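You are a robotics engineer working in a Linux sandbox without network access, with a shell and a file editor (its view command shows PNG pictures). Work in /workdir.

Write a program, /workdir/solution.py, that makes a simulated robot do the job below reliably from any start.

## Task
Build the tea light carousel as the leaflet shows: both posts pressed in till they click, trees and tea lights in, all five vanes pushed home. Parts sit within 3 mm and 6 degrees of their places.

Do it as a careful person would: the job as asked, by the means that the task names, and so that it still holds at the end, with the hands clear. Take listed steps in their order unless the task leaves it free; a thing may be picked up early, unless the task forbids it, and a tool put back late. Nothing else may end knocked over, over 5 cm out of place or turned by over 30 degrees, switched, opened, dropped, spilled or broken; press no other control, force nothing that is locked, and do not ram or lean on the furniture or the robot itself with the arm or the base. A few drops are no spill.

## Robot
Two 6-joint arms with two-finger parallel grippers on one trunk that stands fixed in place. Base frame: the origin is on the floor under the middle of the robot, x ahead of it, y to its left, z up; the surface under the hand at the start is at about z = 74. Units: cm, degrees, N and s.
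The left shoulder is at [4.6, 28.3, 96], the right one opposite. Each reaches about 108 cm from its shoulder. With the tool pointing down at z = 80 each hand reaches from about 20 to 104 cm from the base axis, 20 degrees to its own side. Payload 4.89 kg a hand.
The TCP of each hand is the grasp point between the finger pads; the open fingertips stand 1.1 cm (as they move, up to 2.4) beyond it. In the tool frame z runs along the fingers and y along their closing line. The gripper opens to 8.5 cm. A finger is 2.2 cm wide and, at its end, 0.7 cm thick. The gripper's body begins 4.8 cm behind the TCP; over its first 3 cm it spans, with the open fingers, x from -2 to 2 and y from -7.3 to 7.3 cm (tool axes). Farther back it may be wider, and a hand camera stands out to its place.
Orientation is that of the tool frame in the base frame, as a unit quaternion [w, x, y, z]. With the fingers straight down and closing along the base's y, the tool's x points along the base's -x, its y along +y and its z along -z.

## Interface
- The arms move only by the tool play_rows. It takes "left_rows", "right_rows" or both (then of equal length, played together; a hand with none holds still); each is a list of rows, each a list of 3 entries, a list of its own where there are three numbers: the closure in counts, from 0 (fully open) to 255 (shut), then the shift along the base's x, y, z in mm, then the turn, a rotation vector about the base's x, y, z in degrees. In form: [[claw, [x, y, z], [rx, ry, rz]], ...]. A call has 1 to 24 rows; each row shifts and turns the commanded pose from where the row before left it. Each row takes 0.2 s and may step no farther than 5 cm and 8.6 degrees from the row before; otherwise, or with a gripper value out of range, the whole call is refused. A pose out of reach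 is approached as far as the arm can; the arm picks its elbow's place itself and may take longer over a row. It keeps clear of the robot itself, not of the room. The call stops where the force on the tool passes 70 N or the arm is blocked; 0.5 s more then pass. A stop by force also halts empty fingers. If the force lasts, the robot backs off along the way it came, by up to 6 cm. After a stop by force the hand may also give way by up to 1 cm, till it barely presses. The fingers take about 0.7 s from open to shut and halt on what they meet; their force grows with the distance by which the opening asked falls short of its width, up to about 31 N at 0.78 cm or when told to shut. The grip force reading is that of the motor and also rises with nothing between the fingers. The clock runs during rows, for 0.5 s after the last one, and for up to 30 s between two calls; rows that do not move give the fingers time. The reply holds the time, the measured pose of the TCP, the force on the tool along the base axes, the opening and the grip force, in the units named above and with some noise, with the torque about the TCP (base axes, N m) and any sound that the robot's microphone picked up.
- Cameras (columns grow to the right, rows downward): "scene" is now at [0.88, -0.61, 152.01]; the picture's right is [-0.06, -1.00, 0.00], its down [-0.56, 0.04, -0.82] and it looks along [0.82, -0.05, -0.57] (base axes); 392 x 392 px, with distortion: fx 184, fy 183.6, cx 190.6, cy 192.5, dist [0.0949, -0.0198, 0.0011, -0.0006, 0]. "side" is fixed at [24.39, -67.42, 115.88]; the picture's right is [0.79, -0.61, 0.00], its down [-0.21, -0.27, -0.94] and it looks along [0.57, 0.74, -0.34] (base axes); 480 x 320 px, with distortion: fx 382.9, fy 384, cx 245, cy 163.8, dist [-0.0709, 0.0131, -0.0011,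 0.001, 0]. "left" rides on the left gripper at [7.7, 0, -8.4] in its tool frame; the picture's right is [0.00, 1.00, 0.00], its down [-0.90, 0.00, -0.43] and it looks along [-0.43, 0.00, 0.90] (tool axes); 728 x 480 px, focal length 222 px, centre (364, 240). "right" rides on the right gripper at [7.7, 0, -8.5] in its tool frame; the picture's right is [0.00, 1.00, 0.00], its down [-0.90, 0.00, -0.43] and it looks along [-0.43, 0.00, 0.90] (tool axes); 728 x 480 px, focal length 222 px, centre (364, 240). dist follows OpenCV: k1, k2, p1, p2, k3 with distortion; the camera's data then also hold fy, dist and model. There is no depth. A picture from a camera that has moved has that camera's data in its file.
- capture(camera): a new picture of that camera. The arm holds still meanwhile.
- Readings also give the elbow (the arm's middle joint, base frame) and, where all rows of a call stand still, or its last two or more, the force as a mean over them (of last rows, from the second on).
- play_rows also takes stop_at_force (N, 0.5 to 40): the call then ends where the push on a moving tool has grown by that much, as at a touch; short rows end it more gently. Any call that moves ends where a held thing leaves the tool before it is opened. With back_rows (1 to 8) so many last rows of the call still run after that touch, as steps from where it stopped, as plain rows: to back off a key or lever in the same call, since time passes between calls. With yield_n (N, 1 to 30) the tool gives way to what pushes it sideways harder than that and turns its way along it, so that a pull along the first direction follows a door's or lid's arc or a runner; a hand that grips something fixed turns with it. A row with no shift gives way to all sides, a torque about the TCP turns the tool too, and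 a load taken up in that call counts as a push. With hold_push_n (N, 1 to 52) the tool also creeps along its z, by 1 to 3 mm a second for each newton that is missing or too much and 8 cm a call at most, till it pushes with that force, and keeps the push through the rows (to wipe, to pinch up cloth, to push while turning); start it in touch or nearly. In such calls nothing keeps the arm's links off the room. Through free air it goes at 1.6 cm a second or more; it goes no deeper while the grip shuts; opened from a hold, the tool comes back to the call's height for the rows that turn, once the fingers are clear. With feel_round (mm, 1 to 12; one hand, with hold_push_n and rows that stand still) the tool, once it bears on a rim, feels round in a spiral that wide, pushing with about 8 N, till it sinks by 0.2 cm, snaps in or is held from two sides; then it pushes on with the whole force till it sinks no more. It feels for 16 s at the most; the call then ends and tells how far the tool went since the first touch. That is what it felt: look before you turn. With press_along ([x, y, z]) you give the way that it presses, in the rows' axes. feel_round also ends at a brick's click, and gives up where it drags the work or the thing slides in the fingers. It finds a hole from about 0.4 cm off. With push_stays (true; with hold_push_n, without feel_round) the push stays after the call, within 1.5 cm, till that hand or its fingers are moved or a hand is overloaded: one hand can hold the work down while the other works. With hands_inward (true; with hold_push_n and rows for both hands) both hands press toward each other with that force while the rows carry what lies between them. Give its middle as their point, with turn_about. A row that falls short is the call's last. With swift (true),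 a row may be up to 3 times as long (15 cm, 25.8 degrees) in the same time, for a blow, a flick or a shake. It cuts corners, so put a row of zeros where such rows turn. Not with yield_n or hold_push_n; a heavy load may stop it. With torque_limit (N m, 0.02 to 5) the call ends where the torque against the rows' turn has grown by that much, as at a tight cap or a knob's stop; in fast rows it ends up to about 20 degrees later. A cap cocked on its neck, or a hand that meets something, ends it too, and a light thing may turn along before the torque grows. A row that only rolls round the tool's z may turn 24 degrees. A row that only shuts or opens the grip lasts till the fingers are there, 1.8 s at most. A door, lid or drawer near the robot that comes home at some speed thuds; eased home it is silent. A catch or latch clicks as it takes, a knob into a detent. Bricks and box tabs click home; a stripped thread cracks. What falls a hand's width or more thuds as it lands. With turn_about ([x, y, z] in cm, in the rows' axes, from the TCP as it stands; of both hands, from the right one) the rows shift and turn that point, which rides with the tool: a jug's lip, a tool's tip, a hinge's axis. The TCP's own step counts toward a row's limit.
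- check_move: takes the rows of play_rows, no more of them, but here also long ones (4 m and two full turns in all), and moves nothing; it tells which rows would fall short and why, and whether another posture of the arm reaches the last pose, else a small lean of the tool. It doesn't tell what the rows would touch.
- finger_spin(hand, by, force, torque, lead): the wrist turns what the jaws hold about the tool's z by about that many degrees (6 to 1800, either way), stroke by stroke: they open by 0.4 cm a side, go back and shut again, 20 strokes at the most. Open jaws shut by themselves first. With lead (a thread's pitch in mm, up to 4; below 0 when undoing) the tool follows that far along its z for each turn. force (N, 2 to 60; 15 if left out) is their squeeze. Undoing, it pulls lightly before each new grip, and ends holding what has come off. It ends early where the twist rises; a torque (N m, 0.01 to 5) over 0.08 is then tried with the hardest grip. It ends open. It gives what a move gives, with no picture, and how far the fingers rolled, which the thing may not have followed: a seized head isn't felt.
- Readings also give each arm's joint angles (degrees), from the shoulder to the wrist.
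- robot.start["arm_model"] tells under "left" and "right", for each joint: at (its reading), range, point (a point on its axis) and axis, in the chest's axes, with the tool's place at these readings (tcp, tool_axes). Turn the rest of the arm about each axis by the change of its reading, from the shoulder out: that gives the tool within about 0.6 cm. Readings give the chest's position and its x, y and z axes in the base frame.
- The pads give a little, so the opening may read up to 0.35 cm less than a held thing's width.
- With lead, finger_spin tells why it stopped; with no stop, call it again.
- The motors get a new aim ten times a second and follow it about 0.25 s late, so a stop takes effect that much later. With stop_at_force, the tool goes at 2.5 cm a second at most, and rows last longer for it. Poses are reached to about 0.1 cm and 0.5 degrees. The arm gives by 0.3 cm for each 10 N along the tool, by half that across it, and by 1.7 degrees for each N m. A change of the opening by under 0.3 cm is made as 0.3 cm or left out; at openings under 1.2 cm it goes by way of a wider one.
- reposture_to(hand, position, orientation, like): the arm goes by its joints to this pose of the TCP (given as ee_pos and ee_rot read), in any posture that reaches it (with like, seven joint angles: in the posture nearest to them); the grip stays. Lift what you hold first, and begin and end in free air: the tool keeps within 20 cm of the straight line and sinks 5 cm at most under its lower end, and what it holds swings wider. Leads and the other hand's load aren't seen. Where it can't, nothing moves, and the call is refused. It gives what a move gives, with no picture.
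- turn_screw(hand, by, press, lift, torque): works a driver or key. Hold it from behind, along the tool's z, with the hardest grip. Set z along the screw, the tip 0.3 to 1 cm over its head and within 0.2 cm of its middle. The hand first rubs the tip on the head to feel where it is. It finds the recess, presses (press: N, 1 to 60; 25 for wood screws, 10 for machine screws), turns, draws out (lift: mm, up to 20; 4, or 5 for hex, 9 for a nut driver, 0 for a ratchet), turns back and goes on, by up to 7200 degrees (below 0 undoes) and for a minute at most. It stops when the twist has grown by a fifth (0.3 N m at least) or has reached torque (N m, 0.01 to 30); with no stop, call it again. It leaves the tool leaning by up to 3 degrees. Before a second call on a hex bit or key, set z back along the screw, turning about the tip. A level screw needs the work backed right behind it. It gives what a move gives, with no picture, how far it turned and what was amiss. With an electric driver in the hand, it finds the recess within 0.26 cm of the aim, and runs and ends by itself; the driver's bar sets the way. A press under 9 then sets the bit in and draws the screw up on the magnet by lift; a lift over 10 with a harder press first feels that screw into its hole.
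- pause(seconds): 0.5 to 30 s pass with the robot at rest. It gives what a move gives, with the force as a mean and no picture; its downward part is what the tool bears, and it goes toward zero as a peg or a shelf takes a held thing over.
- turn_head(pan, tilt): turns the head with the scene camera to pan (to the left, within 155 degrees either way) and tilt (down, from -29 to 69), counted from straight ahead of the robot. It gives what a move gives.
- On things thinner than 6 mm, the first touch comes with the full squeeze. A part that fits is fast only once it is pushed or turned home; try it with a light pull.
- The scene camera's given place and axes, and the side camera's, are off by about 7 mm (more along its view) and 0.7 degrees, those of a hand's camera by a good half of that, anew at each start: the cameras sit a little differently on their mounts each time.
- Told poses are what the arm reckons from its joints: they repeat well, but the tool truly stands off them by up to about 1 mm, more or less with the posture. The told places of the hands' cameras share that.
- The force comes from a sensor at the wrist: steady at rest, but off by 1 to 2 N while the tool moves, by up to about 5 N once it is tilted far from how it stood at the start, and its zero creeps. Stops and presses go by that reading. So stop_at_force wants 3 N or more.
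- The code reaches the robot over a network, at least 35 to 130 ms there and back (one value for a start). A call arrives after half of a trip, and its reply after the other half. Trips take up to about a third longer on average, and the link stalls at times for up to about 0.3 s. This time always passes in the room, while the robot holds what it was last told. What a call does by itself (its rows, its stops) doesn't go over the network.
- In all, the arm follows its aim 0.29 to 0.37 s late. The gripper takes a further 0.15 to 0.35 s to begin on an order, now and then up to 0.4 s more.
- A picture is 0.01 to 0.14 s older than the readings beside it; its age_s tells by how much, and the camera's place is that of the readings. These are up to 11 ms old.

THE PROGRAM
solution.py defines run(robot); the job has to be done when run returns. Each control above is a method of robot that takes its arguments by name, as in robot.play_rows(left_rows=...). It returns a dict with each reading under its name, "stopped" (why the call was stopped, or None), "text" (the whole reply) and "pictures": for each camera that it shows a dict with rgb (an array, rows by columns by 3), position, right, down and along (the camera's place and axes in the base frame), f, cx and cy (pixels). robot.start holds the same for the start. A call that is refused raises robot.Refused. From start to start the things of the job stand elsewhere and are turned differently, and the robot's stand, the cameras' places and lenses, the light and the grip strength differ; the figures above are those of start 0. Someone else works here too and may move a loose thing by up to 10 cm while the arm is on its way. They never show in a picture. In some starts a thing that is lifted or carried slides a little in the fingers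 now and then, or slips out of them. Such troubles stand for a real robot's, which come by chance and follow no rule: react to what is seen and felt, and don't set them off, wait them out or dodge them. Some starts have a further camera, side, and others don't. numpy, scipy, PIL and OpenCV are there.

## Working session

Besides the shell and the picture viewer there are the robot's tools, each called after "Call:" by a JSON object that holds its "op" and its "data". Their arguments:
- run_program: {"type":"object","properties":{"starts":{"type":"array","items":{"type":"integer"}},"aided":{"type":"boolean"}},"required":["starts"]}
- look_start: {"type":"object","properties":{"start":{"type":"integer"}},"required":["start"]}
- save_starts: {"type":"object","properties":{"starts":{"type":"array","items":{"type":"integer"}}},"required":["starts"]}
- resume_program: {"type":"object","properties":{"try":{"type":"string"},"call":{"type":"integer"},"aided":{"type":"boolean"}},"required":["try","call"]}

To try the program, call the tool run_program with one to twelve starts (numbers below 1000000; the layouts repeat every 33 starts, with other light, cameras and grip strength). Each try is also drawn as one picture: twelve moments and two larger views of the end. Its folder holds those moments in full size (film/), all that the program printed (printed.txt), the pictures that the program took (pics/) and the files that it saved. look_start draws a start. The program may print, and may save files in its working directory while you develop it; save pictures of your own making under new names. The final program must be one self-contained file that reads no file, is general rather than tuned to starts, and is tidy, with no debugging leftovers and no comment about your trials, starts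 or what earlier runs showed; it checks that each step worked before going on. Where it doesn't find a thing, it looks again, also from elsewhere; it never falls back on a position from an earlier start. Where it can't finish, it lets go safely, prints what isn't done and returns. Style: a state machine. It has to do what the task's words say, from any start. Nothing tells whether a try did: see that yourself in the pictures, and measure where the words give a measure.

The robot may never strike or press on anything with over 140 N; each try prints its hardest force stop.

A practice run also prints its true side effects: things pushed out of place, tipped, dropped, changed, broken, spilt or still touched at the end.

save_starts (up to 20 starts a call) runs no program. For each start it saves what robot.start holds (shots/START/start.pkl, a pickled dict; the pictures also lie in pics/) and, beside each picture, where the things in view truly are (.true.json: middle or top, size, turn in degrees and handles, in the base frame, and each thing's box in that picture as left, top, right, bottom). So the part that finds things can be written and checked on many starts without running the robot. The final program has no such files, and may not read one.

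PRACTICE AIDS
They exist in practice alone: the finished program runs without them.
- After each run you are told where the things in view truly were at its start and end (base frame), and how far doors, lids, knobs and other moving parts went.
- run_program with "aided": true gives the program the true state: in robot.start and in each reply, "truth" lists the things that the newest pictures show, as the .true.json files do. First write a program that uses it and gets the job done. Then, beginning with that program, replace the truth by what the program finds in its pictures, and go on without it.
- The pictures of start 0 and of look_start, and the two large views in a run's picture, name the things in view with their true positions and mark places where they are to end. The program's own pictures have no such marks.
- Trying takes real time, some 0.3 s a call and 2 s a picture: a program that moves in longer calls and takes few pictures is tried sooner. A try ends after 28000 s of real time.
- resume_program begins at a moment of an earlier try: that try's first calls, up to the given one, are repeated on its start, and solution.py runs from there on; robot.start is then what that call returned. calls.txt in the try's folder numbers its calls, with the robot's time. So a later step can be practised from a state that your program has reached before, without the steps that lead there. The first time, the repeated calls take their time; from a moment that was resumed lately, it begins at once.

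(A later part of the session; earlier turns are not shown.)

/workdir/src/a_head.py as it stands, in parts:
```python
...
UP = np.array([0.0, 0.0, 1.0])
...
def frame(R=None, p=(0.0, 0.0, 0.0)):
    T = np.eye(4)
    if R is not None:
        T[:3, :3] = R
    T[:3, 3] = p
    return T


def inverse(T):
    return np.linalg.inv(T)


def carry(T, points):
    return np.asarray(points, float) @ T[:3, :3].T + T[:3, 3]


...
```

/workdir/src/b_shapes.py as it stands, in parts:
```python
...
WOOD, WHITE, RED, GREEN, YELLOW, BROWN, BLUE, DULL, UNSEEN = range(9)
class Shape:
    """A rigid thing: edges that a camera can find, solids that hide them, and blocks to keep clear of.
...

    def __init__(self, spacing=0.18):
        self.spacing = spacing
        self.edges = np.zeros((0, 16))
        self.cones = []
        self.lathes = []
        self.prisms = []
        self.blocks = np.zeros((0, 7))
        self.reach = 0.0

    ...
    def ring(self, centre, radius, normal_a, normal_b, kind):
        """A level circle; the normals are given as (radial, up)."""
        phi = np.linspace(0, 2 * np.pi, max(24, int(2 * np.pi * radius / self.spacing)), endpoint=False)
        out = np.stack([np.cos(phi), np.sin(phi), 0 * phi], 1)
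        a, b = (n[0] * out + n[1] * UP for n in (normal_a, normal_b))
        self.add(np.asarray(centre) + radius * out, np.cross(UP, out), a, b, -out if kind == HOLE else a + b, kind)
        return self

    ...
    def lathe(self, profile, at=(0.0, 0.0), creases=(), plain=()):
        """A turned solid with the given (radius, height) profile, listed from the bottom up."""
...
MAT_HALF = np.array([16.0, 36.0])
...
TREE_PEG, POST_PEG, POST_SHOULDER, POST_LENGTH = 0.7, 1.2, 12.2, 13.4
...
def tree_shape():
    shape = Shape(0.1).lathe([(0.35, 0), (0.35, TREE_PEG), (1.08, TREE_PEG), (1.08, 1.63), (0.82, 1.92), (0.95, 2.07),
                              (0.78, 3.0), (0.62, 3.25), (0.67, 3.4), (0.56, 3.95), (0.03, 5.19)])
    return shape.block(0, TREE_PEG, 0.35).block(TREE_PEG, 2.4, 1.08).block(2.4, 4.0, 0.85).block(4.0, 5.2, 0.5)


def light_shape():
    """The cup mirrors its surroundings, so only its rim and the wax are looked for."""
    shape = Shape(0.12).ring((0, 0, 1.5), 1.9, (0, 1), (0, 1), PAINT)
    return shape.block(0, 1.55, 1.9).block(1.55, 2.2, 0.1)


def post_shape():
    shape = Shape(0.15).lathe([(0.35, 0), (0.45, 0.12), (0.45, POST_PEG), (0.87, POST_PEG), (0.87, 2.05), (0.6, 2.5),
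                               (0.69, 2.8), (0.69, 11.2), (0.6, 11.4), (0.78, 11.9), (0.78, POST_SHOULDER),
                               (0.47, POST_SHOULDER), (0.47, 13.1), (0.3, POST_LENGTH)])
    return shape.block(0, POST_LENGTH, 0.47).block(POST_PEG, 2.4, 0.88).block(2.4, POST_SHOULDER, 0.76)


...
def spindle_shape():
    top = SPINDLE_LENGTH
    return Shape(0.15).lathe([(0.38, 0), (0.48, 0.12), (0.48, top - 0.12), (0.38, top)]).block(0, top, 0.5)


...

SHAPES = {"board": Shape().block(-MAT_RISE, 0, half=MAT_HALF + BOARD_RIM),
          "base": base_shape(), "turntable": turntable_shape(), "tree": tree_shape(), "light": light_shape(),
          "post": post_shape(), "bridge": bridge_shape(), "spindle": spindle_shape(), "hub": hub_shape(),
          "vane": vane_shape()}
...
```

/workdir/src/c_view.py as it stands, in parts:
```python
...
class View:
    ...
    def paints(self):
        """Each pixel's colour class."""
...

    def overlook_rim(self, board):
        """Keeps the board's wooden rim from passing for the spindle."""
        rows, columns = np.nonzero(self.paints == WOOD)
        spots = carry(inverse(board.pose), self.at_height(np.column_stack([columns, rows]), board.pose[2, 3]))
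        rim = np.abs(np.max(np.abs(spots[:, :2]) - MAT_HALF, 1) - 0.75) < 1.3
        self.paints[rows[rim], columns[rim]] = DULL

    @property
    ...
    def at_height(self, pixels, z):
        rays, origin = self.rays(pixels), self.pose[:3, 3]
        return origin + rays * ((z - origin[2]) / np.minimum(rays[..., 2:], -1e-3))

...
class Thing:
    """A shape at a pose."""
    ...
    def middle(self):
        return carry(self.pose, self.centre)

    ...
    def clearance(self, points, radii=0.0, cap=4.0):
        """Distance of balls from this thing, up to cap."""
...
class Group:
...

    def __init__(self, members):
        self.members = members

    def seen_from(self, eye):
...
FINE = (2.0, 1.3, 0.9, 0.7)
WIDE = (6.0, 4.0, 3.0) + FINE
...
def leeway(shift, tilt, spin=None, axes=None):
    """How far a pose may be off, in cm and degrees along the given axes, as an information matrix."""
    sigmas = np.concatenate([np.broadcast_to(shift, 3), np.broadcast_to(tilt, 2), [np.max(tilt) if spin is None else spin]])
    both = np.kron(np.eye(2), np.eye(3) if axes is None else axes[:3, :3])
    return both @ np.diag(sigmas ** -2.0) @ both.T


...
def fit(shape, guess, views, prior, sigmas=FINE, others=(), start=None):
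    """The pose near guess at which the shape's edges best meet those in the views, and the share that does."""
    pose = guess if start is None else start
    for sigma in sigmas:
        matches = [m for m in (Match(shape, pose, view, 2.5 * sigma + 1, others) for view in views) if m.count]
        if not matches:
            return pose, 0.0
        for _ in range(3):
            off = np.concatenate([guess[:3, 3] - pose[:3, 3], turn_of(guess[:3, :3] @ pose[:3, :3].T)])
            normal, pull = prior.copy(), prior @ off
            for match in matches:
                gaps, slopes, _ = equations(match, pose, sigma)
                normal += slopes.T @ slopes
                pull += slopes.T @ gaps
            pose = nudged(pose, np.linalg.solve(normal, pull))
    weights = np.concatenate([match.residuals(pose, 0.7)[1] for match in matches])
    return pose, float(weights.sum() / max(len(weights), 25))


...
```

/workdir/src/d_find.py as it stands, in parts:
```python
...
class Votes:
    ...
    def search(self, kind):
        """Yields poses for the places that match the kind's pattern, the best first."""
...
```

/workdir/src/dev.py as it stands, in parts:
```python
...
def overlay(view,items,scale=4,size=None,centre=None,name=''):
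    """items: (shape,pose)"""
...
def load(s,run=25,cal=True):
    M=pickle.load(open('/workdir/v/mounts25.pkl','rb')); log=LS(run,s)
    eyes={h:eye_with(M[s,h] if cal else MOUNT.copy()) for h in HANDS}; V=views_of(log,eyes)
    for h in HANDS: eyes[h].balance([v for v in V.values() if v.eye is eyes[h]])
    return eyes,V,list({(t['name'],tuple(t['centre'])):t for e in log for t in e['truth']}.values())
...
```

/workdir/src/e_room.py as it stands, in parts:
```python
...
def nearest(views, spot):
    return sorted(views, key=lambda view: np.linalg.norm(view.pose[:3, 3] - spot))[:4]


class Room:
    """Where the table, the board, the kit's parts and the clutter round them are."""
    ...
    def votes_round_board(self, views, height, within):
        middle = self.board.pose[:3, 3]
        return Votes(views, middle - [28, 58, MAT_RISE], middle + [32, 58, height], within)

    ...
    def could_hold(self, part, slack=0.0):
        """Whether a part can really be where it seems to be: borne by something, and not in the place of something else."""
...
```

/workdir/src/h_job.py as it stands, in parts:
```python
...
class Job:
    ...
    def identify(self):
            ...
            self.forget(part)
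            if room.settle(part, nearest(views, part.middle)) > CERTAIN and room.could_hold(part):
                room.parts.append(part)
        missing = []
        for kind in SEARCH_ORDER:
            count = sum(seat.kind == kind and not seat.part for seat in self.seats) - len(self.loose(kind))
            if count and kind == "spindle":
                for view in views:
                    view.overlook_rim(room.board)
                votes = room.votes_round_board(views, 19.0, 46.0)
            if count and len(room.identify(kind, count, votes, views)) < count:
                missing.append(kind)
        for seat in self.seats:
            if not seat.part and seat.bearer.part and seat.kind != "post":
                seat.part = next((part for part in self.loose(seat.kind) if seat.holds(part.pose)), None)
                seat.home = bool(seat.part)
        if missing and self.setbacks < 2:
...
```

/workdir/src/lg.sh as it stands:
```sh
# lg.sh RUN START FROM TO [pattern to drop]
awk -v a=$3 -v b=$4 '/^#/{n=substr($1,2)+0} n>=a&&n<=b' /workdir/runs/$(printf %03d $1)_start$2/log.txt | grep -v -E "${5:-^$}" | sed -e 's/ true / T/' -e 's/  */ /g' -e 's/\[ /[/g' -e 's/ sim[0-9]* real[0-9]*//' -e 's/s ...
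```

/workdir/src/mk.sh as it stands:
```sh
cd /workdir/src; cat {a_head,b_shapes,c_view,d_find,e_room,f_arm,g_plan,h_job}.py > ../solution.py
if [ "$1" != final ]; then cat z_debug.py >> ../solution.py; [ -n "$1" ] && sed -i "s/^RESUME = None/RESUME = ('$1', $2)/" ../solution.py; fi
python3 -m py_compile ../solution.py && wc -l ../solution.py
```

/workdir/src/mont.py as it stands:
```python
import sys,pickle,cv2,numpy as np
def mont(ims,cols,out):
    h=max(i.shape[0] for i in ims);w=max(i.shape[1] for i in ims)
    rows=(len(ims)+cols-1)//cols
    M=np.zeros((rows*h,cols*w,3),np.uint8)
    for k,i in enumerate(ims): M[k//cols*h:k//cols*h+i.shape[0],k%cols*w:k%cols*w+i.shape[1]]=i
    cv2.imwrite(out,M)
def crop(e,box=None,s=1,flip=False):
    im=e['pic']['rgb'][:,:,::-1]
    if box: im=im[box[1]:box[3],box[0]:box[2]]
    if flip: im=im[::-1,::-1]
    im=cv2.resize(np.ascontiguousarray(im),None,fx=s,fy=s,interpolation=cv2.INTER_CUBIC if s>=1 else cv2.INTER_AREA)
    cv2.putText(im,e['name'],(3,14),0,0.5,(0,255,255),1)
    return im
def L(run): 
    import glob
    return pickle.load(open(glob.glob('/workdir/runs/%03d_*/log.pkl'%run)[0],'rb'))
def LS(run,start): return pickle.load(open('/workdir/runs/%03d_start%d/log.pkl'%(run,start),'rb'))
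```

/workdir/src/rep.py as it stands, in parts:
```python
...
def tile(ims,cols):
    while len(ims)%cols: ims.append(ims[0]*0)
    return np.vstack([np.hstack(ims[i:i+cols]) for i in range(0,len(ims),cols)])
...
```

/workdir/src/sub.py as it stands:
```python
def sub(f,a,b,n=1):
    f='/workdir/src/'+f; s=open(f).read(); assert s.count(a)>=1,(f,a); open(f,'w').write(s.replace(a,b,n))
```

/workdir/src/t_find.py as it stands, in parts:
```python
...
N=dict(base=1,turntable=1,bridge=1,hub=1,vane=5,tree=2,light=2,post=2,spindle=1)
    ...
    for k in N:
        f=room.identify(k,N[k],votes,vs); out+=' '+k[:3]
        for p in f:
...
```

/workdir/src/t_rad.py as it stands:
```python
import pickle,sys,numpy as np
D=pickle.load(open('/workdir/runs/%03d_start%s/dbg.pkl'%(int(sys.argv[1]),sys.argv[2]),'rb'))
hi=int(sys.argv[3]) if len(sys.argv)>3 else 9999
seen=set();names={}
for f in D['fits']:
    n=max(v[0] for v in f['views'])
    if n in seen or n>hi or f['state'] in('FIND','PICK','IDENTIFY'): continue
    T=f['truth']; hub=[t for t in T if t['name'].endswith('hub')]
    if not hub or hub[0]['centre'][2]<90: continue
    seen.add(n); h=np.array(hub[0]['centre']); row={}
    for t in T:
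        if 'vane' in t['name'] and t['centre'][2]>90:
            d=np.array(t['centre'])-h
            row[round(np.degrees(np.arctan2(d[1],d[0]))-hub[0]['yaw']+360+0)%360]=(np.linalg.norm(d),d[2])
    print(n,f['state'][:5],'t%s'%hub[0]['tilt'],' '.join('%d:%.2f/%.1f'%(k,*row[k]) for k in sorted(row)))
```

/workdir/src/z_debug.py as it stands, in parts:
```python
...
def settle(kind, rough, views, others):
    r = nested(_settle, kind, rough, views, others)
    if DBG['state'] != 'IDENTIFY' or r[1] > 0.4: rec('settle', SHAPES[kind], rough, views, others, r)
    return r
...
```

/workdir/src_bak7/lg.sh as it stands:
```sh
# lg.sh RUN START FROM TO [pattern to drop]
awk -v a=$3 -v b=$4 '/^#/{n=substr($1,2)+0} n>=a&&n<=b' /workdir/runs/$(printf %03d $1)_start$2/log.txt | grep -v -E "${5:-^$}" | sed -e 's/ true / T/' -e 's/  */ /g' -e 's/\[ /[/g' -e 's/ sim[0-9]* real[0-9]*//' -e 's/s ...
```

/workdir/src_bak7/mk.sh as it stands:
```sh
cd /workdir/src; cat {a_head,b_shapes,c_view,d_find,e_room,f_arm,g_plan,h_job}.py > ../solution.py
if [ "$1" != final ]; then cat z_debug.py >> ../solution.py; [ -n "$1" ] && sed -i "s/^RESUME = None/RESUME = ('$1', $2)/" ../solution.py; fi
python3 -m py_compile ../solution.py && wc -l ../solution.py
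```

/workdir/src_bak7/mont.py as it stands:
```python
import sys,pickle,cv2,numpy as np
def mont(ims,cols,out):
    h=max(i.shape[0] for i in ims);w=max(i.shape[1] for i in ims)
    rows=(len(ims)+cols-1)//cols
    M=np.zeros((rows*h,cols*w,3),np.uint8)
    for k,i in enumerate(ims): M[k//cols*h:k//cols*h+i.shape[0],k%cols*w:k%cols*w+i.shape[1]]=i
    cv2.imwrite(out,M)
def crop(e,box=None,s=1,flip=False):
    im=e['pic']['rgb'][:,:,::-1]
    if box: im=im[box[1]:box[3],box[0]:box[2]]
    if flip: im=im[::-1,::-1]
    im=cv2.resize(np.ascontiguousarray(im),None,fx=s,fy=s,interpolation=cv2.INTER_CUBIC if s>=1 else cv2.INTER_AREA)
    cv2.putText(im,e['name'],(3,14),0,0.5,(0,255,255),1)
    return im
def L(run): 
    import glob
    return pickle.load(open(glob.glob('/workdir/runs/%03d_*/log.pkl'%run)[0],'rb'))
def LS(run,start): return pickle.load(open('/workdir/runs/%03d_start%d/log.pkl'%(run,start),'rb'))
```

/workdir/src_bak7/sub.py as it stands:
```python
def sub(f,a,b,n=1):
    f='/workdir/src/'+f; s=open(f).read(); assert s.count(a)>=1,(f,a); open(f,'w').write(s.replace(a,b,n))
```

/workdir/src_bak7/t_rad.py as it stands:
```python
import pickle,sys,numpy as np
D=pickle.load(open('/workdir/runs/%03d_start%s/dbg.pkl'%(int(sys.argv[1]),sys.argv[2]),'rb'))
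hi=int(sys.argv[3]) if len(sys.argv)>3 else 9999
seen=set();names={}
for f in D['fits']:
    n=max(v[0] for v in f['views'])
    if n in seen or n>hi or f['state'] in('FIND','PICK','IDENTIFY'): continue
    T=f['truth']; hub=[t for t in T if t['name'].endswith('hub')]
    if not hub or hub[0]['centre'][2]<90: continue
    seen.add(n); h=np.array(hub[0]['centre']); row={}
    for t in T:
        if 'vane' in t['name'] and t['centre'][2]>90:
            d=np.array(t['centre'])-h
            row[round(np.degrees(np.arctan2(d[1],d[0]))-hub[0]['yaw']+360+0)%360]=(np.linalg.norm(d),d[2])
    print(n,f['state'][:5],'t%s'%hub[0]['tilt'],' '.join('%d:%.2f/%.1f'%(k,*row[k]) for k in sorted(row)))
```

```bash
cd /workdir/src; bash lg.sh 44 0 285 318 '^zz' 170 | head -30; python3 t_rad.py 44 0 | tail -32 | cut -c1-120
```

```text
#286 INSERT  #287 r 5 [83.76, -0.45, 92.0] [0.78, -0.83, -1.39] w 2.6 
 #288 r 18 [83.88, -0.49, 90.48] [0.5, -1.1, -0.5] w 2.6 STOP13
#288 RELEASE #291 CHECK  f110 best base+3 v[293, 295] s0.79 [83.9 0.12 76.28] t0.1 y-0 d[0.01 0.05 -0.11] r0.0 T[83.9 0. 76.4] t0 y-90.0
 f111 fit bridge v[293, 295] s0.79 [83.87 0.13 88.29] t0.4 y90 d[-0.01 0. 0.01] r0.3 T[83.9 0. 88.4] t0 y-90.0
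 f112 settle bridge v[293, 295] s0.79 [83.87 0.13 88.29] t0.5 y90 d[-0.01 0. 0.01] r0.4 T[83.9 0. 88.4] t0 y-90.0
#295 CHOOSE  plan left spindle [90.32 26.2 82.3 ] -> [83.9 0.13 78.59] cost 0.1 pitch 55
#296 AIM  f113 best base+3 v[298, 301] s0.72 [84.11 -0.03 76.27] t0.2 y-0 d[0.21 -0.15 -0.01] r0.2 T[83.9 0. 76.4] t0 y-90.0
#301 FIND  f114 settle spindle v[303, 305] s0.72 [90.39 26.04 83.31] t0.3 y-13 d[0.07 -0.16 1.01] r2.4 T[90.4 26. 82.4] t0 y-90.0
#305 PICK  f115 fit spindle v[307] s0.72 [90.24 26.03 82.4 ] t1.1 y-13 d[-0.16 -0.01 0.1 ] r0.8 T[90.4 26. 82.4] t0 y-90.0
 f116 fit spindle v[303, 305, 307] s0.72 [90.39 26.03 82.43] t0.3 y-13 d[-0. -0. 0.13] r0.1 T[90.4 26. 82.4] t0 y-90.0
 f117 fit spindle v[311] s0.80 [90.32 25.94 84.91] t0.6 y-13 d[-0.03 -0.02 -0.01] r0.2 T[90.4 26. 84.9] t0 y-90.0
#311 TRANSPORT  #312 l 18 [89.15, 25.83, 99.0] [-1.6, 1.4, 2.9] w 0.0 STOP5
 !!! SETBACK in TRANSPORT 1
#312 AFTER_DROP #315 RECOVER #315 INSPECT  f118 best base+3 v[317, 319] s0.75 [83.93 0.09 76.44] t0.2 y1 d[-0.18 0.12 0.17] r0.7 T[83.9 0. 76.4] t0 y-90.0
 f119 best turntable+2 v[317, 319] s0.82 [83.94 0.12 78.64] t0.6 y94 d[0.04 -0. -0. ] r0.4 T[83.9 0. 78.6] t0 y94.0
 f120 fit tree v[317, 319] s0.85 [84.13 -2.8 80.62] t0.5 y94 d[0.01 -0.02 0. ] r0.2 T[84.1 -2.9 80.5] t0 y135.0
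 f121 fit tree v[317, 319] s0.86 [83.71 3.01 80.63] t0.8 y94 d[-0. 0. 0.01] r0.2 T[83.8 2.9 80.5] t0 y-1.0
 f122 fit light v[317, 319] s0.72 [77.09 0.1 78.02] t0.2 y1 d[0.07 0.09 0. ] r0.0 T[77. 0. 77.7] t0 y112.0
 f123 fit light v[317, 319] s0.73 [90.92 0.08 78.06] t0.2 y1 d[0.1 -0.09 0. ] r0.0 T[90.8 0. 77.7] t0 y-79.0
393 ALIGN t1 
402 CHECK t0 
406 AIM t0 
419 ALIGN t0 71:7.65/-0.1
447 CHECK t4 72:5.34/-0.5
451 AIM t4 72:5.34/-0.5
464 ALIGN t4 72:5.34/-0.5 145:7.64/-0.3
493 CHECK t4 71:5.45/-0.5 144:5.41/-0.4
497 AIM t4 71:5.45/-0.5 144:5.41/-0.4
510 ALIGN t5 71:5.46/-0.6 144:5.41/-0.4 216:7.55/0.1
541 CHECK t5 70:5.47/-0.5 143:5.40/-0.6 216:5.32/-0.1
545 AIM t5 70:5.47/-0.5 143:5.40/-0.6 216:5.32/-0.1
559 ALIGN t5 70:5.47/-0.5 143:5.40/-0.6 216:5.32/-0.1 289:7.66/0.7
586 CHECK t4 71:5.47/-0.4 143:5.46/-0.7 216:5.36/-0.4 288:5.40/0.1
591 AIM t4 71:5.47/-0.4 143:5.46/-0.7 216:5.36/-0.4 288:5.40/0.1
604 ALIGN t4 1:7.73/0.5 71:5.47/-0.3 143:5.46/-0.7 216:5.36/-0.4 288:5.40/0.1
631 CHECK t1 0:5.38/0.0 70:5.42/-0.2 142:5.56/-0.4 215:5.54/-0.3 288:5.40/-0.1
636 INSPE t1 0:5.38/0.0 70:5.42/-0.2 142:5.56/-0.4 215:5.54/-0.3 288:5.40/-0.1
640 INSPE t1 0:5.38/0.0 70:5.42/-0.2 142:5.56/-0.4 215:5.54/-0.3 288:5.40/-0.1
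671 GAUGE t2 70:5.44/-0.2 144:5.34/0.0 215:5.51/-0.2 287:5.51/-0.3 359:5.45/-0.3
692 GAUGE t1 70:5.56/-0.3 142:5.34/-0.1 215:5.35/-0.1 287:5.51/-0.2 358:5.52/-0.3
720 GAUGE t1 70:5.53/-0.2 142:5.40/-0.3 215:5.43/-0.3 286:5.52/-0.2 358:5.36/-0.1
746 GAUGE t2 73:5.37/0.0 142:5.47/-0.2 214:5.40/-0.4 286:5.42/-0.3 359:5.34/-0.1
772 GAUGE t1 0:5.39/-0.1 70:5.47/-0.1 143:5.57/-0.3 218:5.65/-0.3 288:5.51/-0.2
801 GAUGE t2 72:5.52/-0.3 143:5.67/-0.3 215:5.37/0.0 287:5.54/-0.2 359:5.42/-0.3
828 GAUGE t2 70:5.51/-0.2 142:5.38/0.0 215:5.32/-0.1 286:5.56/-0.4 359:5.51/-0.4
852 GAUGE t1 70:5.51/-0.3 142:5.46/-0.3 214:5.37/-0.2 287:5.32/-0.1 359:5.44/-0.2
882 GAUGE t2 0:5.42/-0.1 72:5.42/0.0 142:5.45/-0.2 214:5.39/-0.4 287:5.32/-0.3
907 GAUGE t2 0:5.42/-0.1 71:5.37/-0.1 143:5.39/-0.2 215:5.35/-0.4 288:5.44/-0.3
```

```bash
cd /workdir/src; python3 - <<'E'
from sub import sub
sub('t_find.py',"        f=room.identify(k,N[k],votes,vs)","        if k=='spindle':\n            [v.overlook_rim(room.board) for v in vs]; votes=room.votes_round_board(vs,19,46)\n        f=room.identify(k,N[k],votes,vs)")
E
(python3 t_find.py 1 1 3 6 9 & python3 t_find.py 1 22 23 24; wait) 2>&1 | cut -c1-230; bash mk.sh
```

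```text
22 board [0. 0.] yaw 0.0 edge -20.1 1.4s: bas 0.2 tur 0.1 bri 0.3 hub 0.1 van 0.1 0.1 0.1 0.2 0.2 tre 0.0 0.4 lig 0.2 0.2 pos 0.1 0.1 spi 0.1 25s
23 board [-0.2  0. ] yaw 0.0 edge -19.7 1.2s: bas 0.1 tur 0.1 bri 0.1 hub 0.1 van 0.2 0.3 0.3 0.3 0.2 tre 0.1 0.1 lig 0.3 t9/0 0.5 pos 0.1 0.1 spi 0.1 22s
24 board [ 0.  -0.2] yaw 0.0 edge -20.1 1.2s: bas 0.2 tur 0.3 bri 0.2 hub 0.1 van 0.1 0.2 0.2 0.2 0.2 tre 0.2 0.1 lig 0.3 0.3 t5/0 pos 0.1 0.2 spi 0.1 24s
1 board [ 0.  -0.6] yaw 0.0 edge -20.1 1.4s: bas 0.1 tur 0.1 bri 0.1 hub 0.1 van 0.1 0.1 0.1 0.1 0.1 tre 0.2 0.2 lig 0.3 0.3 pos 0.1 0.1 spi GHOST[62  6 76] 47s
3 board [ 0.  -0.2] yaw 0.0 edge -20.1 1.4s: bas 0.1 tur 0.1 bri 0.1 hub 0.1 van 0.1 0.1 0.1 0.1 0.1 tre 0.3 0.2 lig 0.2 0.1 t5/0 pos 0.1 0.2 spi 0.2 29s
6 board [-0.2  0. ] yaw 0.0 edge -20.1 1.2s: bas 0.1 tur 0.0 bri 0.1 hub 0.1 van 0.1 0.1 0.1 0.1 0.1 tre 0.1 0.1 lig 0.3 t7/0 0.2 pos 0.1 0.0 spi GHOST[66 14 76] 18s
9 board [-0.  -0.4] yaw 0.0 edge -20.1 1.2s: bas 0.2 tur 0.1 bri 0.2 t6/0 hub 0.1 van 0.2 0.2 0.2 0.1 0.2 tre 0.1 0.5 lig 0.3 0.3 pos 0.1 0.1 spi 0.1 17s
2298 ../solution.py
```

```bash
cd /workdir/src; cat > t_b.py <<'E'
exec(open('/workdir/src/dev.py').read())
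np.set_printoptions(suppress=True,precision=1)
for s in map(int,sys.argv[1:]):
    eyes,V,tr=load(s,cal=1); vs=[v for n,v in V.items() if n[0]=='s']
    r=Room(); r.table_edge,b,r.clutter,r.clutter_corner,P=pickle.load(open('/workdir/v/room%d.pkl'%s,'rb')); r.board=Thing('board',b); r.parts=[Thing(*p) for p in P if p[0]!='spindle']
    print([(t['centre'],t['tilt']) for t in tr if 'spindle' in t['name'] or 'bridge' in t['name']])
    for v in vs: v.overlook_rim(r.board)
    votes=r.votes_round_board(vs,19.0,46.0)
    for i,pose in zip(range(12),votes.search('spindle')):
        p=Thing('spindle',pose); m=p.middle; ok=r.could_hold(p,1.5); su=r.settle(p,nearest(vs,m)) if ok else 0
        if ok: print(i,m.round(1),round(Thing('spindle',pose).tilt),round(su,2),p.middle.round(1),round(p.tilt),r.could_hold(p))
E
python3 t_b.py 1 & python3 t_b.py 6; wait
```

```text
[([62.6, 6.8, 75.2], 18), ([90.4, 26.0, 82.4], 0)]
1 [61.2  6.2 74.8] 90 0.48 [61.8  5.7 75.6] 90 True
2 [62.4  5.4 79.6] 20 0.46 [61.8  5.7 75.6] 89 True
3 [62.   7.  76.4] 70 0.66 [61.6  7.8 75.2] 91 False
5 [90.4 25.8 82.8] 0 0.22 [90.4 26.1 82.4] 0 True
6 [62.4  7.4 79.6] 20 0.36 [62.9  7.6 82.2] 13 True
8 [62.   5.4 77.6] 77 0.46 [61.9  5.5 75.7] 94 False
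[([67.8, 11.5, 75.2], 22), ([95.4, 21.0, 82.4], 0)]
1 [66.8 14.6 77.2] 62 0.51 [67.  11.8 75.7] 80 False
2 [66.8 12.6 77.2] 62 0.41 [67.3 11.7 75.4] 99 False
3 [67.2 15.4 79.6] 35 0.5 [66.9 12.8 75.9] 67 False
4 [67.6 13.4 80.8] 20 0.43 [67.5 12.7 79.9] 97 False
5 [66.4 13.4 74.4] 90 0.62 [66.  14.4 76.3] 77 True
6 [66.8  9.4 76.4] 70 0.58 [66.5 12.3 79.2] 65 False
7 [67.6 11.  80.8] 20 0.64 [67.  10.5 82.3] 9 True
8 [95.2 20.6 83.2] 0 0.76 [95.4 21.  82.4] 0 True
9 [66.8  8.6 74.4] 90 0.8 [66.8 10.8 73.7] 91 True
```

```bash
cd /workdir/src; cat > t_a.py <<'E'
exec(open('/workdir/src/rep.py').read())
s=1
eyes,V,tr=load(s,cal=1); vs=[v for n,v in V.items() if n[0]=='s']
r=Room(); r.table_edge,b,r.clutter,r.clutter_corner,P=pickle.load(open('/workdir/v/room%d.pkl'%s,'rb')); r.board=Thing('board',b); r.parts=[Thing(*p) for p in P if p[0]!='spindle']
T=frame(None,(90.4,26.05,74.87)); ims=[]
for v in nearest(vs,T[:3,3]+7.5*UP):
    p,su=fit(SHAPES['spindle'],T,[v],leeway(0.1,0.5),FINE,r.parts); print(round(su,2))
    ims.append(overlay(v,[(SHAPES['spindle'],T)],scale=None,size=(300,300)))
print(fit(SHAPES['spindle'],T,nearest(vs,T[:3,3]+7.5*UP),leeway(0.1,0.5),FINE,r.parts)[1])
print(settle('spindle',T,nearest(vs,T[:3,3]+7.5*UP),r.parts))
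cv2.imwrite('/workdir/v/o.png',tile(ims,4))
E
python3 t_a.py
```

```text
0.67
0.72
0.68
0.64
0.6718231365380135
(array([[ 0.97870451, -0.20526466,  0.00197512, 90.38374761],
       [ 0.20526374,  0.97870647,  0.00066   , 26.09545942],
       [-0.00206854, -0.00024052,  0.99999783, 75.98591984],
       [ 0.        ,  0.        ,  0.        ,  1.        ]]), 0.6686780045824554)
```

View /workdir/v/o.png

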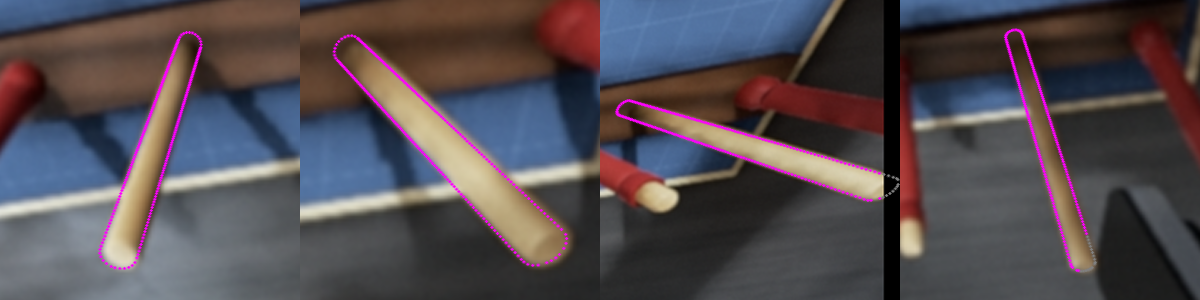

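```bash
cd /workdir/src; cat > t_a.py <<'E'
exec(open('/workdir/src/rep.py').read())
np.set_printoptions(suppress=True,precision=2)
s=1
eyes,V,tr=load(s,cal=1); vs=[v for n,v in V.items() if n[0]=='s']
r=Room(); r.table_edge,b,r.clutter,r.clutter_corner,P=pickle.load(open('/workdir/v/room%d.pkl'%s,'rb')); r.board=Thing('board',b); r.parts=[Thing(*p) for p in P if p[0]!='spindle']
for z in (75.3,74.9):
  for y in (25.8,26.0):
    T=frame(None,(90.4,y,z)); N=nearest(vs,T[:3,3]+7.5*UP)
    for k in (2,4,7):
        p,su=fit(SHAPES['spindle'],T,N,leeway(0.7,12),WIDE[:k],r.parts); print(z,y,k,round(su,2),p[:3,3],p[:3,2])
E
python3 t_a.py
```

```text
75.3 25.8 2 0.65 [90.32 26.07 74.78] [0.01 0.   1.  ]
75.3 25.8 4 0.67 [90.38 26.08 74.83] [0. 0. 1.]
75.3 25.8 7 0.57 [90.36 26.08 74.87] [0. 0. 1.]
75.3 26.0 2 0.66 [90.43 26.14 74.91] [-0. -0.  1.]
75.3 26.0 4 0.67 [90.39 26.09 74.86] [0. 0. 1.]
75.3 26.0 7 0.66 [90.36 26.09 74.84] [0. 0. 1.]
74.9 25.8 2 0.63 [90.24 26.   74.64] [0.02 0.01 1.  ]
74.9 25.8 4 0.56 [90.38 26.08 74.82] [0. 0. 1.]
74.9 25.8 7 0.64 [90.38 26.09 74.83] [0. 0. 1.]
74.9 26.0 2 0.66 [90.36 26.09 74.81] [0. 0. 1.]
74.9 26.0 4 0.67 [90.39 26.09 74.84] [0. 0. 1.]
74.9 26.0 7 0.57 [90.38 26.09 74.83] [0. 0. 1.]
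```

```bash
cd /workdir/src; python3 - <<'E'
from sub import sub
sub('b_shapes.py','''    def __init__(self, spacing=0.18):
        self.spacing = spacing
''','''    def __init__(self, spacing, is_round=False):
        self.spacing, self.is_round = spacing, is_round
''')
sub('b_shapes.py','Shape(0.1).lathe([(0.35, 0), (0.35, TREE_PEG), (1.08, TREE_PEG), (1.08, 1.63), (0.82, 1.92), (0.95, 2.07),\n                              (0.78','Shape(0.1, True).lathe([(0.35, 0), (0.35, TREE_PEG), (1.08, TREE_PEG), (1.08, 1.63), (0.82, 1.92), (0.95, 2.07),\n                                    (0.78')
sub('b_shapes.py','Shape(0.12).ring(','Shape(0.12, True).ring(')
sub('b_shapes.py','''Shape(0.15).lathe([(0.35, 0), (0.45, 0.12), (0.45, POST_PEG), (0.87, POST_PEG), (0.87, 2.05), (0.6, 2.5),
                               (0.69, 2.8), (0.69, 11.2), (0.6, 11.4), (0.78, 11.9), (0.78, POST_SHOULDER),
                               (0.47''','''Shape(0.15, True).lathe([(0.35, 0), (0.45, 0.12), (0.45, POST_PEG), (0.87, POST_PEG), (0.87, 2.05), (0.6, 2.5),
                                     (0.69, 2.8), (0.69, 11.2), (0.6, 11.4), (0.78, 11.9), (0.78, POST_SHOULDER),
                                     (0.47''')
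sub('b_shapes.py','Shape(0.15).lathe([(0.38, 0)','Shape(0.15, True).lathe([(0.38, 0)')
sub('b_shapes.py','Shape().block','Shape(1.0).block')
sub('c_view.py','''    def __init__(self, members):
        self.members = members
''','''    is_round = False

    def __init__(self, members):
        self.members = members
''')
sub('c_view.py','''    pose = guess if start is None else start
''','''    pose = guess if start is None else start
    if shape.is_round:    # its turn about its own axis cannot be seen
        prior = prior + leeway(np.inf, np.inf, 0.1, guess)
''')
sub('c_view.py','''    def overlook_rim(self, board):
        """Keeps the board's wooden rim from passing for the spindle."""
        rows, columns = np.nonzero(self.paints == WOOD)
        spots = carry(inverse(board.pose), self.at_height(np.column_stack([columns, rows]), board.pose[2, 3]))
        rim = np.abs(np.max(np.abs(spots[:, :2]) - MAT_HALF, 1) - 0.75) < 1.3
        self.paints[rows[rim], columns[rim]] = DULL
''','''    def overlook(self, board, things):
        """Blanks out the board's wooden rim and some known things, so that they don't pass for the spindle."""
        rows, columns = np.nonzero(self.paints == WOOD)
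        spots = self.at_height(np.column_stack([columns, rows]), board.pose[2, 3])
        known = np.abs(np.max(np.abs(carry(inverse(board.pose), spots)[:, :2]) - MAT_HALF, 1) - 0.75) < 1.3
        for thing in things:
            known |= thing.clearance(self.at_height(np.column_stack([columns, rows]), thing.middle[2])) < 1.0
        self.paints[rows[known], columns[known]] = UNSEEN
''')
sub('h_job.py','view.overlook_rim(room.board)','view.overlook(room.board, [part for part in room.parts if part.kind in ("bridge", "vane")])')
sub('t_find.py','v.overlook_rim(room.board)','v.overlook(room.board,[p for p in room.parts if p.kind in ("bridge","vane")])')
sub('t_b.py','v.overlook_rim(r.board)','v.overlook(r.board,[p for p in r.parts if p.kind in ("bridge","vane")])')
E
python3 t_a.py | head -6; python3 t_b.py 1 & python3 t_b.py 6; wait
```

```text
75.3 25.8 2 0.65 [90.32 26.07 74.78] [0.01 0.   1.  ]
75.3 25.8 4 0.67 [90.38 26.08 74.87] [0. 0. 1.]
75.3 25.8 7 0.67 [90.36 26.08 74.88] [0. 0. 1.]
75.3 26.0 2 0.66 [90.43 26.14 74.91] [-0. -0.  1.]
75.3 26.0 4 0.68 [90.38 26.09 74.88] [0. 0. 1.]
75.3 26.0 7 0.67 [90.36 26.08 74.89] [0. 0. 1.]
[([67.8, 11.5, 75.2], 22), ([95.4, 21.0, 82.4], 0)]
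0 [95.2 20.6 83.2] 0 0.76 [95.4 21.  82.4] 0 True
1 [95.6 21.  85.6] 0 0.76 [95.4 21.  82.4] 0 True
11 [108.4 -56.2  84.4] 50 0.3 [109.5 -56.8  82.4] 3 True
[([62.6, 6.8, 75.2], 18), ([90.4, 26.0, 82.4], 0)]
0 [90.4 25.8 82.8] 0 0.67 [90.4 26.1 82.4] 0 True
1 [90.  25.8 84.8] 0 0.67 [90.4 26.1 82.4] 0 True
5 [109.6 -12.2  92.8] 77 0.32 [112.1  -9.7  91.6] 94 True
10 [ 87.2 -57.8  74.8] 90 0.11 [ 85.8 -54.   75.8] 78 True
```

```bash
cd /workdir/src; bash mk.sh
```

```text
2304 ../solution.py
```

Call:
{"op": "run_program", "data": {"starts": [1,22,7,8,10,11], "aided": true}}

```text
start 1: the program ran to its end; ended at 1454 s after 788 calls; force stops 0; side effects: none; picture: runs/045_start1/film.png
truly, at the start (base frame, cm): carousel turntable middle [72.8, 26.1, 76.5], turned -74.0 degrees; wooden tree middle [85.5, 43.5, 74.9], turned -39.0 degrees; beeswax tea light middle [71.4, -18.5, 75.7], turned -16.0 degrees; wooden tree middle [81.5, 17.4, 77.5], turned 31.0 degrees; beeswax tea light middle [74.2, -37.7, 75.5], turned -87.0 degrees; carousel bridge middle [62.6, 6.8, 75.2], turned -84.0 degrees; carousel spindle middle [90.4, 26.0, 82.4], turned -90.0 degrees; carousel hub middle [80.7, -15.9, 75.9], turned -1.0 degrees; carousel vane middle [89.7, -17.5, 75.7], turned 0.0 degrees; carousel vane middle [89.7, -24.5, 75.7], turned 0.0 degrees; carousel vane middle [89.7, -31.5, 75.7], turned 0.0 degrees; carousel vane middle [78.7, -24.5, 75.7], turned 0.0 degrees; carousel vane middle [78.7, -31.5, 75.7], turned 0.0 degrees; carousel post middle [90.4, 33.0, 81.7], turned -90.0 degrees; carousel post middle [90.4, 19.0, 81.7], turned -90.0 degrees
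truly, at the end (base frame, cm): carousel turntable middle [83.9, 0.0, 78.6], turned -98.0 degrees; wooden tree middle [83.5, -2.8, 80.5], turned 99.0 degrees; beeswax tea light middle [90.7, 0.0, 77.7], turned -2.0 degrees; wooden tree middle [84.3, 2.9, 80.5], turned 16.0 degrees; beeswax tea light middle [76.9, 0.0, 77.7], turned -29.0 degrees; carousel bridge middle [83.8, 0.0, 88.4], turned -90.0 degrees; carousel spindle middle [83.8, 0.0, 86.2], turned -114.0 degrees; carousel hub middle [83.6, 0.0, 93.4], turned 126.0 degrees; carousel vane middle [80.5, 4.4, 93.1], turned 124.0 degrees; carousel vane middle [88.7, -1.8, 93.3], turned -20.0 degrees; carousel vane middle [83.5, -5.4, 93.2], turned -92.0 degrees; carousel vane middle [86.9, 4.3, 93.3], turned 52.0 degrees; carousel vane middle [78.4, -1.6, 93.0], turned -164.0 degrees; carousel post middle [83.9, -7.2, 82.4], turned -113.0 degrees; carousel post middle [83.9, 7.2, 82.4], turned -102.0 degrees
miss tree; miss tree; miss tree; miss tree; miss tree; miss tree; miss tree; miss tree; miss tree; miss tree; miss tree; miss tree; miss tree; miss post; miss post; miss spindle; the carousel is built
calls 788 sim 1454 real 1869

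start 22: the program ran to its end; ended at 1360 s after 671 calls; force stops 0; side effects: none; picture: runs/045_start22/film.png
truly, at the start (base frame, cm): carousel turntable middle [74.4, 19.0, 76.8], turned -90.0 degrees; wooden tree middle [78.3, 34.4, 77.5], turned 141.0 degrees; beeswax tea light middle [67.0, -10.8, 75.7], turned -158.0 degrees; wooden tree middle [75.5, 26.6, 77.5], turned -134.0 degrees; beeswax tea light middle [67.1, -22.4, 75.7], turned -40.0 degrees; carousel bridge middle [63.2, 15.1, 75.4], turned -80.0 degrees; carousel spindle middle [90.4, 26.0, 82.4], turned -90.0 degrees; carousel hub middle [100.4, -34.4, 75.0], turned -15.0 degrees; carousel vane middle [89.7, -17.5, 75.7], turned 0.0 degrees; carousel vane middle [89.7, -24.5, 75.7], turned 0.0 degrees; carousel vane middle [89.7, -31.5, 75.7], turned 0.0 degrees; carousel vane middle [78.7, -24.5, 75.7], turned 0.0 degrees; carousel vane middle [78.7, -31.5, 75.7], turned 0.0 degrees; carousel post middle [90.4, 33.0, 81.7], turned -90.0 degrees; carousel post middle [90.4, 19.0, 81.7], turned -90.0 degrees; carousel base middle [83.9, 0.0, 76.4], turned -90.0 degrees
truly, at the end (base frame, cm): carousel turntable middle [83.9, 0.0, 78.6], turned -87.0 degrees; wooden tree middle [84.1, -2.9, 80.5], turned 115.0 degrees; beeswax tea light middle [76.9, 0.0, 77.7], turned -146.0 degrees; wooden tree middle [83.7, 2.9, 80.5], turned -152.0 degrees; beeswax tea light middle [90.8, 0.0, 77.7], turned -15.0 degrees; carousel bridge middle [83.8, 0.0, 88.4], turned -90.0 degrees; carousel spindle middle [83.8, 0.0, 86.2], turned -174.0 degrees; carousel hub middle [83.6, 0.0, 93.4], turned 123.0 degrees; carousel vane middle [88.6, -1.9, 93.3], turned -21.0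 degrees; carousel vane middle [78.3, -1.3, 93.1], turned -166.0 degrees; carousel vane middle [83.3, -5.4, 93.2], turned -94.0 degrees; carousel vane middle [87.1, 4.2, 93.3], turned 50.0 degrees; carousel vane middle [80.7, 4.6, 93.1], turned 122.0 degrees; carousel post middle [83.9, -7.2, 82.4], turned -114.0 degrees; carousel post middle [83.9, 7.2, 82.4], turned -101.0 degrees
the carousel is built
calls 671 sim 1360 real 1774

start 7: the program ran to its end; ended at 103 s after 67 calls; force stops 0; side effects: none; picture: runs/045_start7/film.png
truly, at the start (base frame, cm): carousel turntable middle [79.9, 27.2, 76.5], turned 117.0 degrees; wooden tree middle [97.3, 45.8, 77.5], turned -70.0 degrees; beeswax tea light middle [62.3, 10.5, 75.4], turned -49.0 degrees; wooden tree middle [73.3, 35.7, 77.5], turned 156.0 degrees; beeswax tea light middle [68.4, -24.0, 75.7], turned 114.0 degrees; carousel bridge middle [68.9, 6.3, 75.4], turned -85.0 degrees; carousel spindle middle [90.4, 36.0, 82.4], turned -90.0 degrees; carousel hub middle [79.2, -4.1, 75.9], turned -112.0 degrees; carousel vane middle [89.7, -7.5, 75.7], turned 0.0 degrees; carousel vane middle [89.7, -14.5, 75.7], turned 0.0 degrees; carousel vane middle [89.7, -21.5, 75.7], turned 0.0 degrees; carousel vane middle [78.7, -14.5, 75.7], turned 0.0 degrees; carousel vane middle [78.7, -21.5, 75.7], turned 0.0 degrees; carousel post middle [90.4, 43.0, 81.7], turned -90.0 degrees; carousel post middle [90.4, 29.0, 81.7], turned -90.0 degrees; carousel project board middle [80.4, 10.0, 75.1], turned -90.0 degrees
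truly, at the end (base frame, cm): carousel turntable middle [79.9, 27.2, 76.5], turned 117.0 degrees; wooden tree middle [97.3, 45.8, 77.5], turned -70.0 degrees; beeswax tea light middle [62.3, 10.5, 75.4], turned -49.0 degrees; wooden tree middle [73.3, 35.7, 77.5], turned 156.0 degrees; beeswax tea light middle [68.4, -24.0, 75.7], turned 114.0 degrees; carousel bridge middle [68.9, 6.3, 75.4], turned -85.0 degrees; carousel spindle middle [90.4, 36.0, 82.4], turned -90.0 degrees; carousel hub middle [79.2, -4.1, 75.9], turned -112.0 degrees; carousel vane middle [89.7, -7.5, 75.7], turned 0.0 degrees; carousel vane middle [89.7, -14.5, 75.7], turned 0.0 degrees; carousel vane middle [89.7, -21.5, 75.7], turned 0.0 degrees; carousel vane middle [78.7, -14.5, 75.7], turned 0.0 degrees; carousel vane middle [78.7, -21.5, 75.7], turned 0.0 degrees; carousel post middle [90.4, 43.0, 81.7], turned -90.0 degrees; carousel post middle [90.4, 29.0, 81.7], turned -90.0 degrees
IDENTIFY: the base was not found
IDENTIFY: the base was not found
Traceback (most recent call last):
  File "solution.py", line 2295, in run
    n = j.setbacks; last = state; state = j.step(state)
                                          ~~~~~~^^^^^^^
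  File "solution.py", line 1634, in step
    return getattr(self, state.name.lower())()
           ~~~~~~~~~~~~~~~~~~~~~~~~~~~~~~~~~^^
  File "solution.py", line 1804, in find_board
    arm.eye.balance([view for view in self.views if view.eye is arm.eye])
    ~~~~~~~~~~~~~~~^^^^^^^^^^^^^^^^^^^^^^^^^^^^^^^^^^^^^^^^^^^^^^^^^^^^^^
  File "solution.py", line 493, in balance
    logs = np.concatenate([log_colours(view.rgb)[::3, ::3] for view in views])
ValueError: need at least one array to concatenate

calls 67 sim 103 real 96

start 8: the program ran to its end; ended at 400 s after 217 calls; force stops 0; side effects: carousel tree is still touched; picture: runs/045_start8/film.png
truly, at the start (base frame, cm): carousel turntable middle [74.4, 19.0, 76.8], turned -90.0 degrees; wooden tree middle [94.9, 35.5, 77.5], turned 58.0 degrees; beeswax tea light middle [64.7, -14.9, 75.7], turned 53.0 degrees; wooden tree middle [83.2, 21.2, 77.5], turned -126.0 degrees; beeswax tea light middle [65.2, -26.3, 75.7], turned 146.0 degrees; carousel bridge middle [66.1, -2.0, 75.4], turned -99.0 degrees; carousel spindle middle [90.4, 26.0, 82.4], turned -90.0 degrees; carousel hub middle [78.4, -16.5, 75.9], turned -90.0 degrees; carousel vane middle [89.7, -17.5, 75.7], turned 0.0 degrees; carousel vane middle [89.7, -24.5, 75.7], turned 0.0 degrees; carousel vane middle [89.7, -31.5, 75.7], turned 0.0 degrees; carousel vane middle [78.7, -24.5, 75.7], turned 0.0 degrees; carousel vane middle [78.7, -31.5, 75.7], turned 0.0 degrees; carousel post middle [90.4, 33.0, 81.7], turned -90.0 degrees; carousel post middle [90.4, 19.0, 81.7], turned -90.0 degrees; carousel project board middle [80.4, 0.0, 75.1], turned -90.0 degrees
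truly, at the end (base frame, cm): carousel turntable middle [83.9, 0.0, 78.6], turned -88.0 degrees; wooden tree middle [94.7, 35.4, 80.0], turned 57.0 degrees; beeswax tea light middle [64.7, -14.9, 75.7], turned 53.0 degrees; wooden tree middle [84.0, -2.9, 80.5], turned -138.0 degrees; beeswax tea light middle [65.2, -26.3, 75.7], turned 146.0 degrees; carousel bridge middle [66.1, -2.0, 75.4], turned -99.0 degrees; carousel spindle middle [90.4, 26.0, 82.4], turned -90.0 degrees; carousel hub middle [78.4, -16.5, 75.9], turned -90.0 degrees; carousel vane middle [89.7, -17.5, 75.7], turned 0.0 degrees; carousel vane middle [89.7, -24.5, 75.7], turned 0.0 degrees; carousel vane middle [89.7, -31.5, 75.7], turned 0.0 degrees; carousel vane middle [78.7, -24.5, 75.7], turned 0.0 degrees; carousel vane middle [78.7, -31.5, 75.7], turned 0.0 degrees; carousel post middle [90.4, 33.0, 81.7], turned -90.0 degrees; carousel post middle [90.4, 19.0, 81.7], turned -90.0 degrees; carousel base middle [83.9, 0.0, 76.4], turned -90.0 degrees
miss turntable; miss turntable; miss tree; miss tree; miss tree; miss tree; miss tree; miss tree; miss tree; miss tree; miss tree; miss tree; miss tree; miss tree; TRANSPORT: there is no clear way for the tree
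TRANSPORT: there is no clear way for the tree
TRANSPORT: there is no clear way for the tree
TRANSPORT: there is no clear way for the tree
TRANSPORT: there is no clear way for the tree
TRANSPORT: there is no clear way for the tree
too long
calls 217 sim 400 real 540

start 10: the program ran to its end; ended at 1606 s after 851 calls; force stops 0; side effects: none; picture: runs/045_start10/film.png
truly, at the start (base frame, cm): carousel turntable middle [86.4, 7.2, 76.5], turned -33.0 degrees; wooden tree middle [78.9, 26.3, 77.5], turned 28.0 degrees; beeswax tea light middle [70.6, -28.5, 75.7], turned -63.0 degrees; wooden tree middle [77.9, 17.2, 77.5], turned 69.0 degrees; beeswax tea light middle [71.2, -44.2, 75.7], turned 155.0 degrees; carousel bridge middle [72.9, -10.0, 75.4], turned -90.0 degrees; carousel spindle middle [95.4, 16.0, 82.4], turned -90.0 degrees; carousel hub middle [80.5, -23.5, 75.9], turned 173.0 degrees; carousel vane middle [94.7, -27.5, 75.7], turned 0.0 degrees; carousel vane middle [94.7, -34.5, 75.7], turned 0.0 degrees; carousel vane middle [94.7, -41.5, 75.7], turned 0.0 degrees; carousel vane middle [83.7, -34.5, 75.7], turned 0.0 degrees; carousel vane middle [83.7, -41.5, 75.7], turned 0.0 degrees; carousel post middle [95.4, 23.0, 81.7], turned -90.0 degrees; carousel post middle [95.4, 9.0, 81.7], turned -90.0 degrees
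truly, at the end (base frame, cm): carousel turntable middle [89.0, -10.0, 78.6], turned -92.0 degrees; wooden tree middle [89.0, -7.1, 80.5], turned 11.0 degrees; beeswax tea light middle [95.8, -10.0, 77.7], turned -52.0 degrees; wooden tree middle [88.8, -12.8, 80.5], turned 48.0 degrees; beeswax tea light middle [82.0, -10.0, 77.7], turned 177.0 degrees; carousel bridge middle [89.0, -10.1, 88.4], turned -90.0 degrees; carousel spindle middle [89.0, -10.1, 86.2], turned -131.0 degrees; carousel hub middle [89.1, -10.2, 93.4], turned -16.0 degrees; carousel vane middle [94.3, -11.8, 93.1], turned -17.0 degrees; carousel vane middle [83.9, -12.0, 93.2], turned -162.0 degrees; carousel vane middle [89.2, -15.7, 93.1], turned -89.0 degrees; carousel vane middle [92.2, -5.8, 93.2], turned 55.0 degrees; carousel vane middle [85.9, -6.0, 93.3], turned 127.0 degrees; carousel post middle [88.9, -17.2, 82.4], turned -113.0 degrees; carousel post middle [89.0, -2.8, 82.4], turned -102.0 degrees
PICK: the light is no longer there
miss light; miss vane; miss vane; miss vane; miss vane; miss vane; miss vane; miss vane; miss vane; miss vane; miss vane; miss vane; the carousel is built
calls 851 sim 1606 real 2160

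start 11: the program ran to its end; ended at 1776 s after 982 calls; force stops 0; side effects: none; picture: runs/045_start11/film.png
truly, at the start (base frame, cm): carousel turntable middle [83.4, 23.7, 76.5], turned 170.0 degrees; wooden tree middle [84.5, 41.5, 77.5], turned -44.0 degrees; beeswax tea light middle [71.2, -12.6, 75.7], turned -57.0 degrees; wooden tree middle [75.8, 30.3, 77.5], turned -48.0 degrees; beeswax tea light middle [83.5, -34.0, 74.8], turned -136.0 degrees; carousel bridge middle [64.3, 10.3, 75.4], turned -79.0 degrees; carousel spindle middle [90.4, 31.0, 82.4], turned -90.0 degrees; carousel hub middle [78.4, -11.5, 75.9], turned -90.0 degrees; carousel vane middle [89.7, -12.5, 75.7], turned 0.0 degrees; carousel vane middle [89.7, -19.5, 75.7], turned 0.0 degrees; carousel vane middle [89.7, -26.5, 75.7], turned 0.0 degrees; carousel vane middle [78.7, -19.5, 75.7], turned 0.0 degrees; carousel vane middle [78.7, -26.5, 75.7], turned 0.0 degrees; carousel post middle [90.4, 38.0, 81.7], turned -90.0 degrees; carousel post middle [90.4, 24.0, 81.7], turned -90.0 degrees; carousel project board middle [80.4, 5.0, 75.1], turned -90.0 degrees
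truly, at the end (base frame, cm): carousel turntable middle [84.0, 5.0, 78.6], turned 89.0 degrees; wooden tree middle [83.9, 2.1, 80.5], turned -75.0 degrees; beeswax tea light middle [90.8, 5.1, 77.7], turned -46.0 degrees; wooden tree middle [84.0, 7.9, 80.5], turned -66.0 degrees; beeswax tea light middle [77.1, 4.9, 77.7], turned -52.0 degrees; carousel bridge middle [83.9, 5.1, 88.4], turned -90.0 degrees; carousel spindle middle [83.9, 5.1, 86.2], turned -169.0 degrees; carousel hub middle [83.8, 5.2, 93.4], turned 146.0 degrees; carousel vane middle [85.4, 10.3, 93.0], turned 72.0 degrees; carousel vane middle [89.2, 5.4, 93.4], turned 2.0 degrees; carousel vane middle [72.7, 1.3, 75.0], turned 120.0 degrees; carousel vane middle [79.3, 8.4, 92.9], turned 144.0 degrees; carousel vane middle [79.5, 1.9, 93.3], turned -144.0 degrees; carousel post middle [83.9, -2.2, 82.4], turned -114.0 degrees; carousel post middle [83.9, 12.2, 82.4], turned -102.0 degrees; carousel base middle [83.9, 5.0, 76.4], turned -90.0 degrees
IDENTIFY: the base was not found
IDENTIFY: the base was not found
IDENTIFY: the base was not found
miss tree; miss tree; miss post; miss post; CHOOSE: there is no way to fit a vane
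CHOOSE: there is no way to fit a vane
CHOOSE: there is no way to fit a vane
CHOOSE: there is no way to fit a vane
CHOOSE: there is no way to fit a vane
too long
calls 982 sim 1776 real 2255
```

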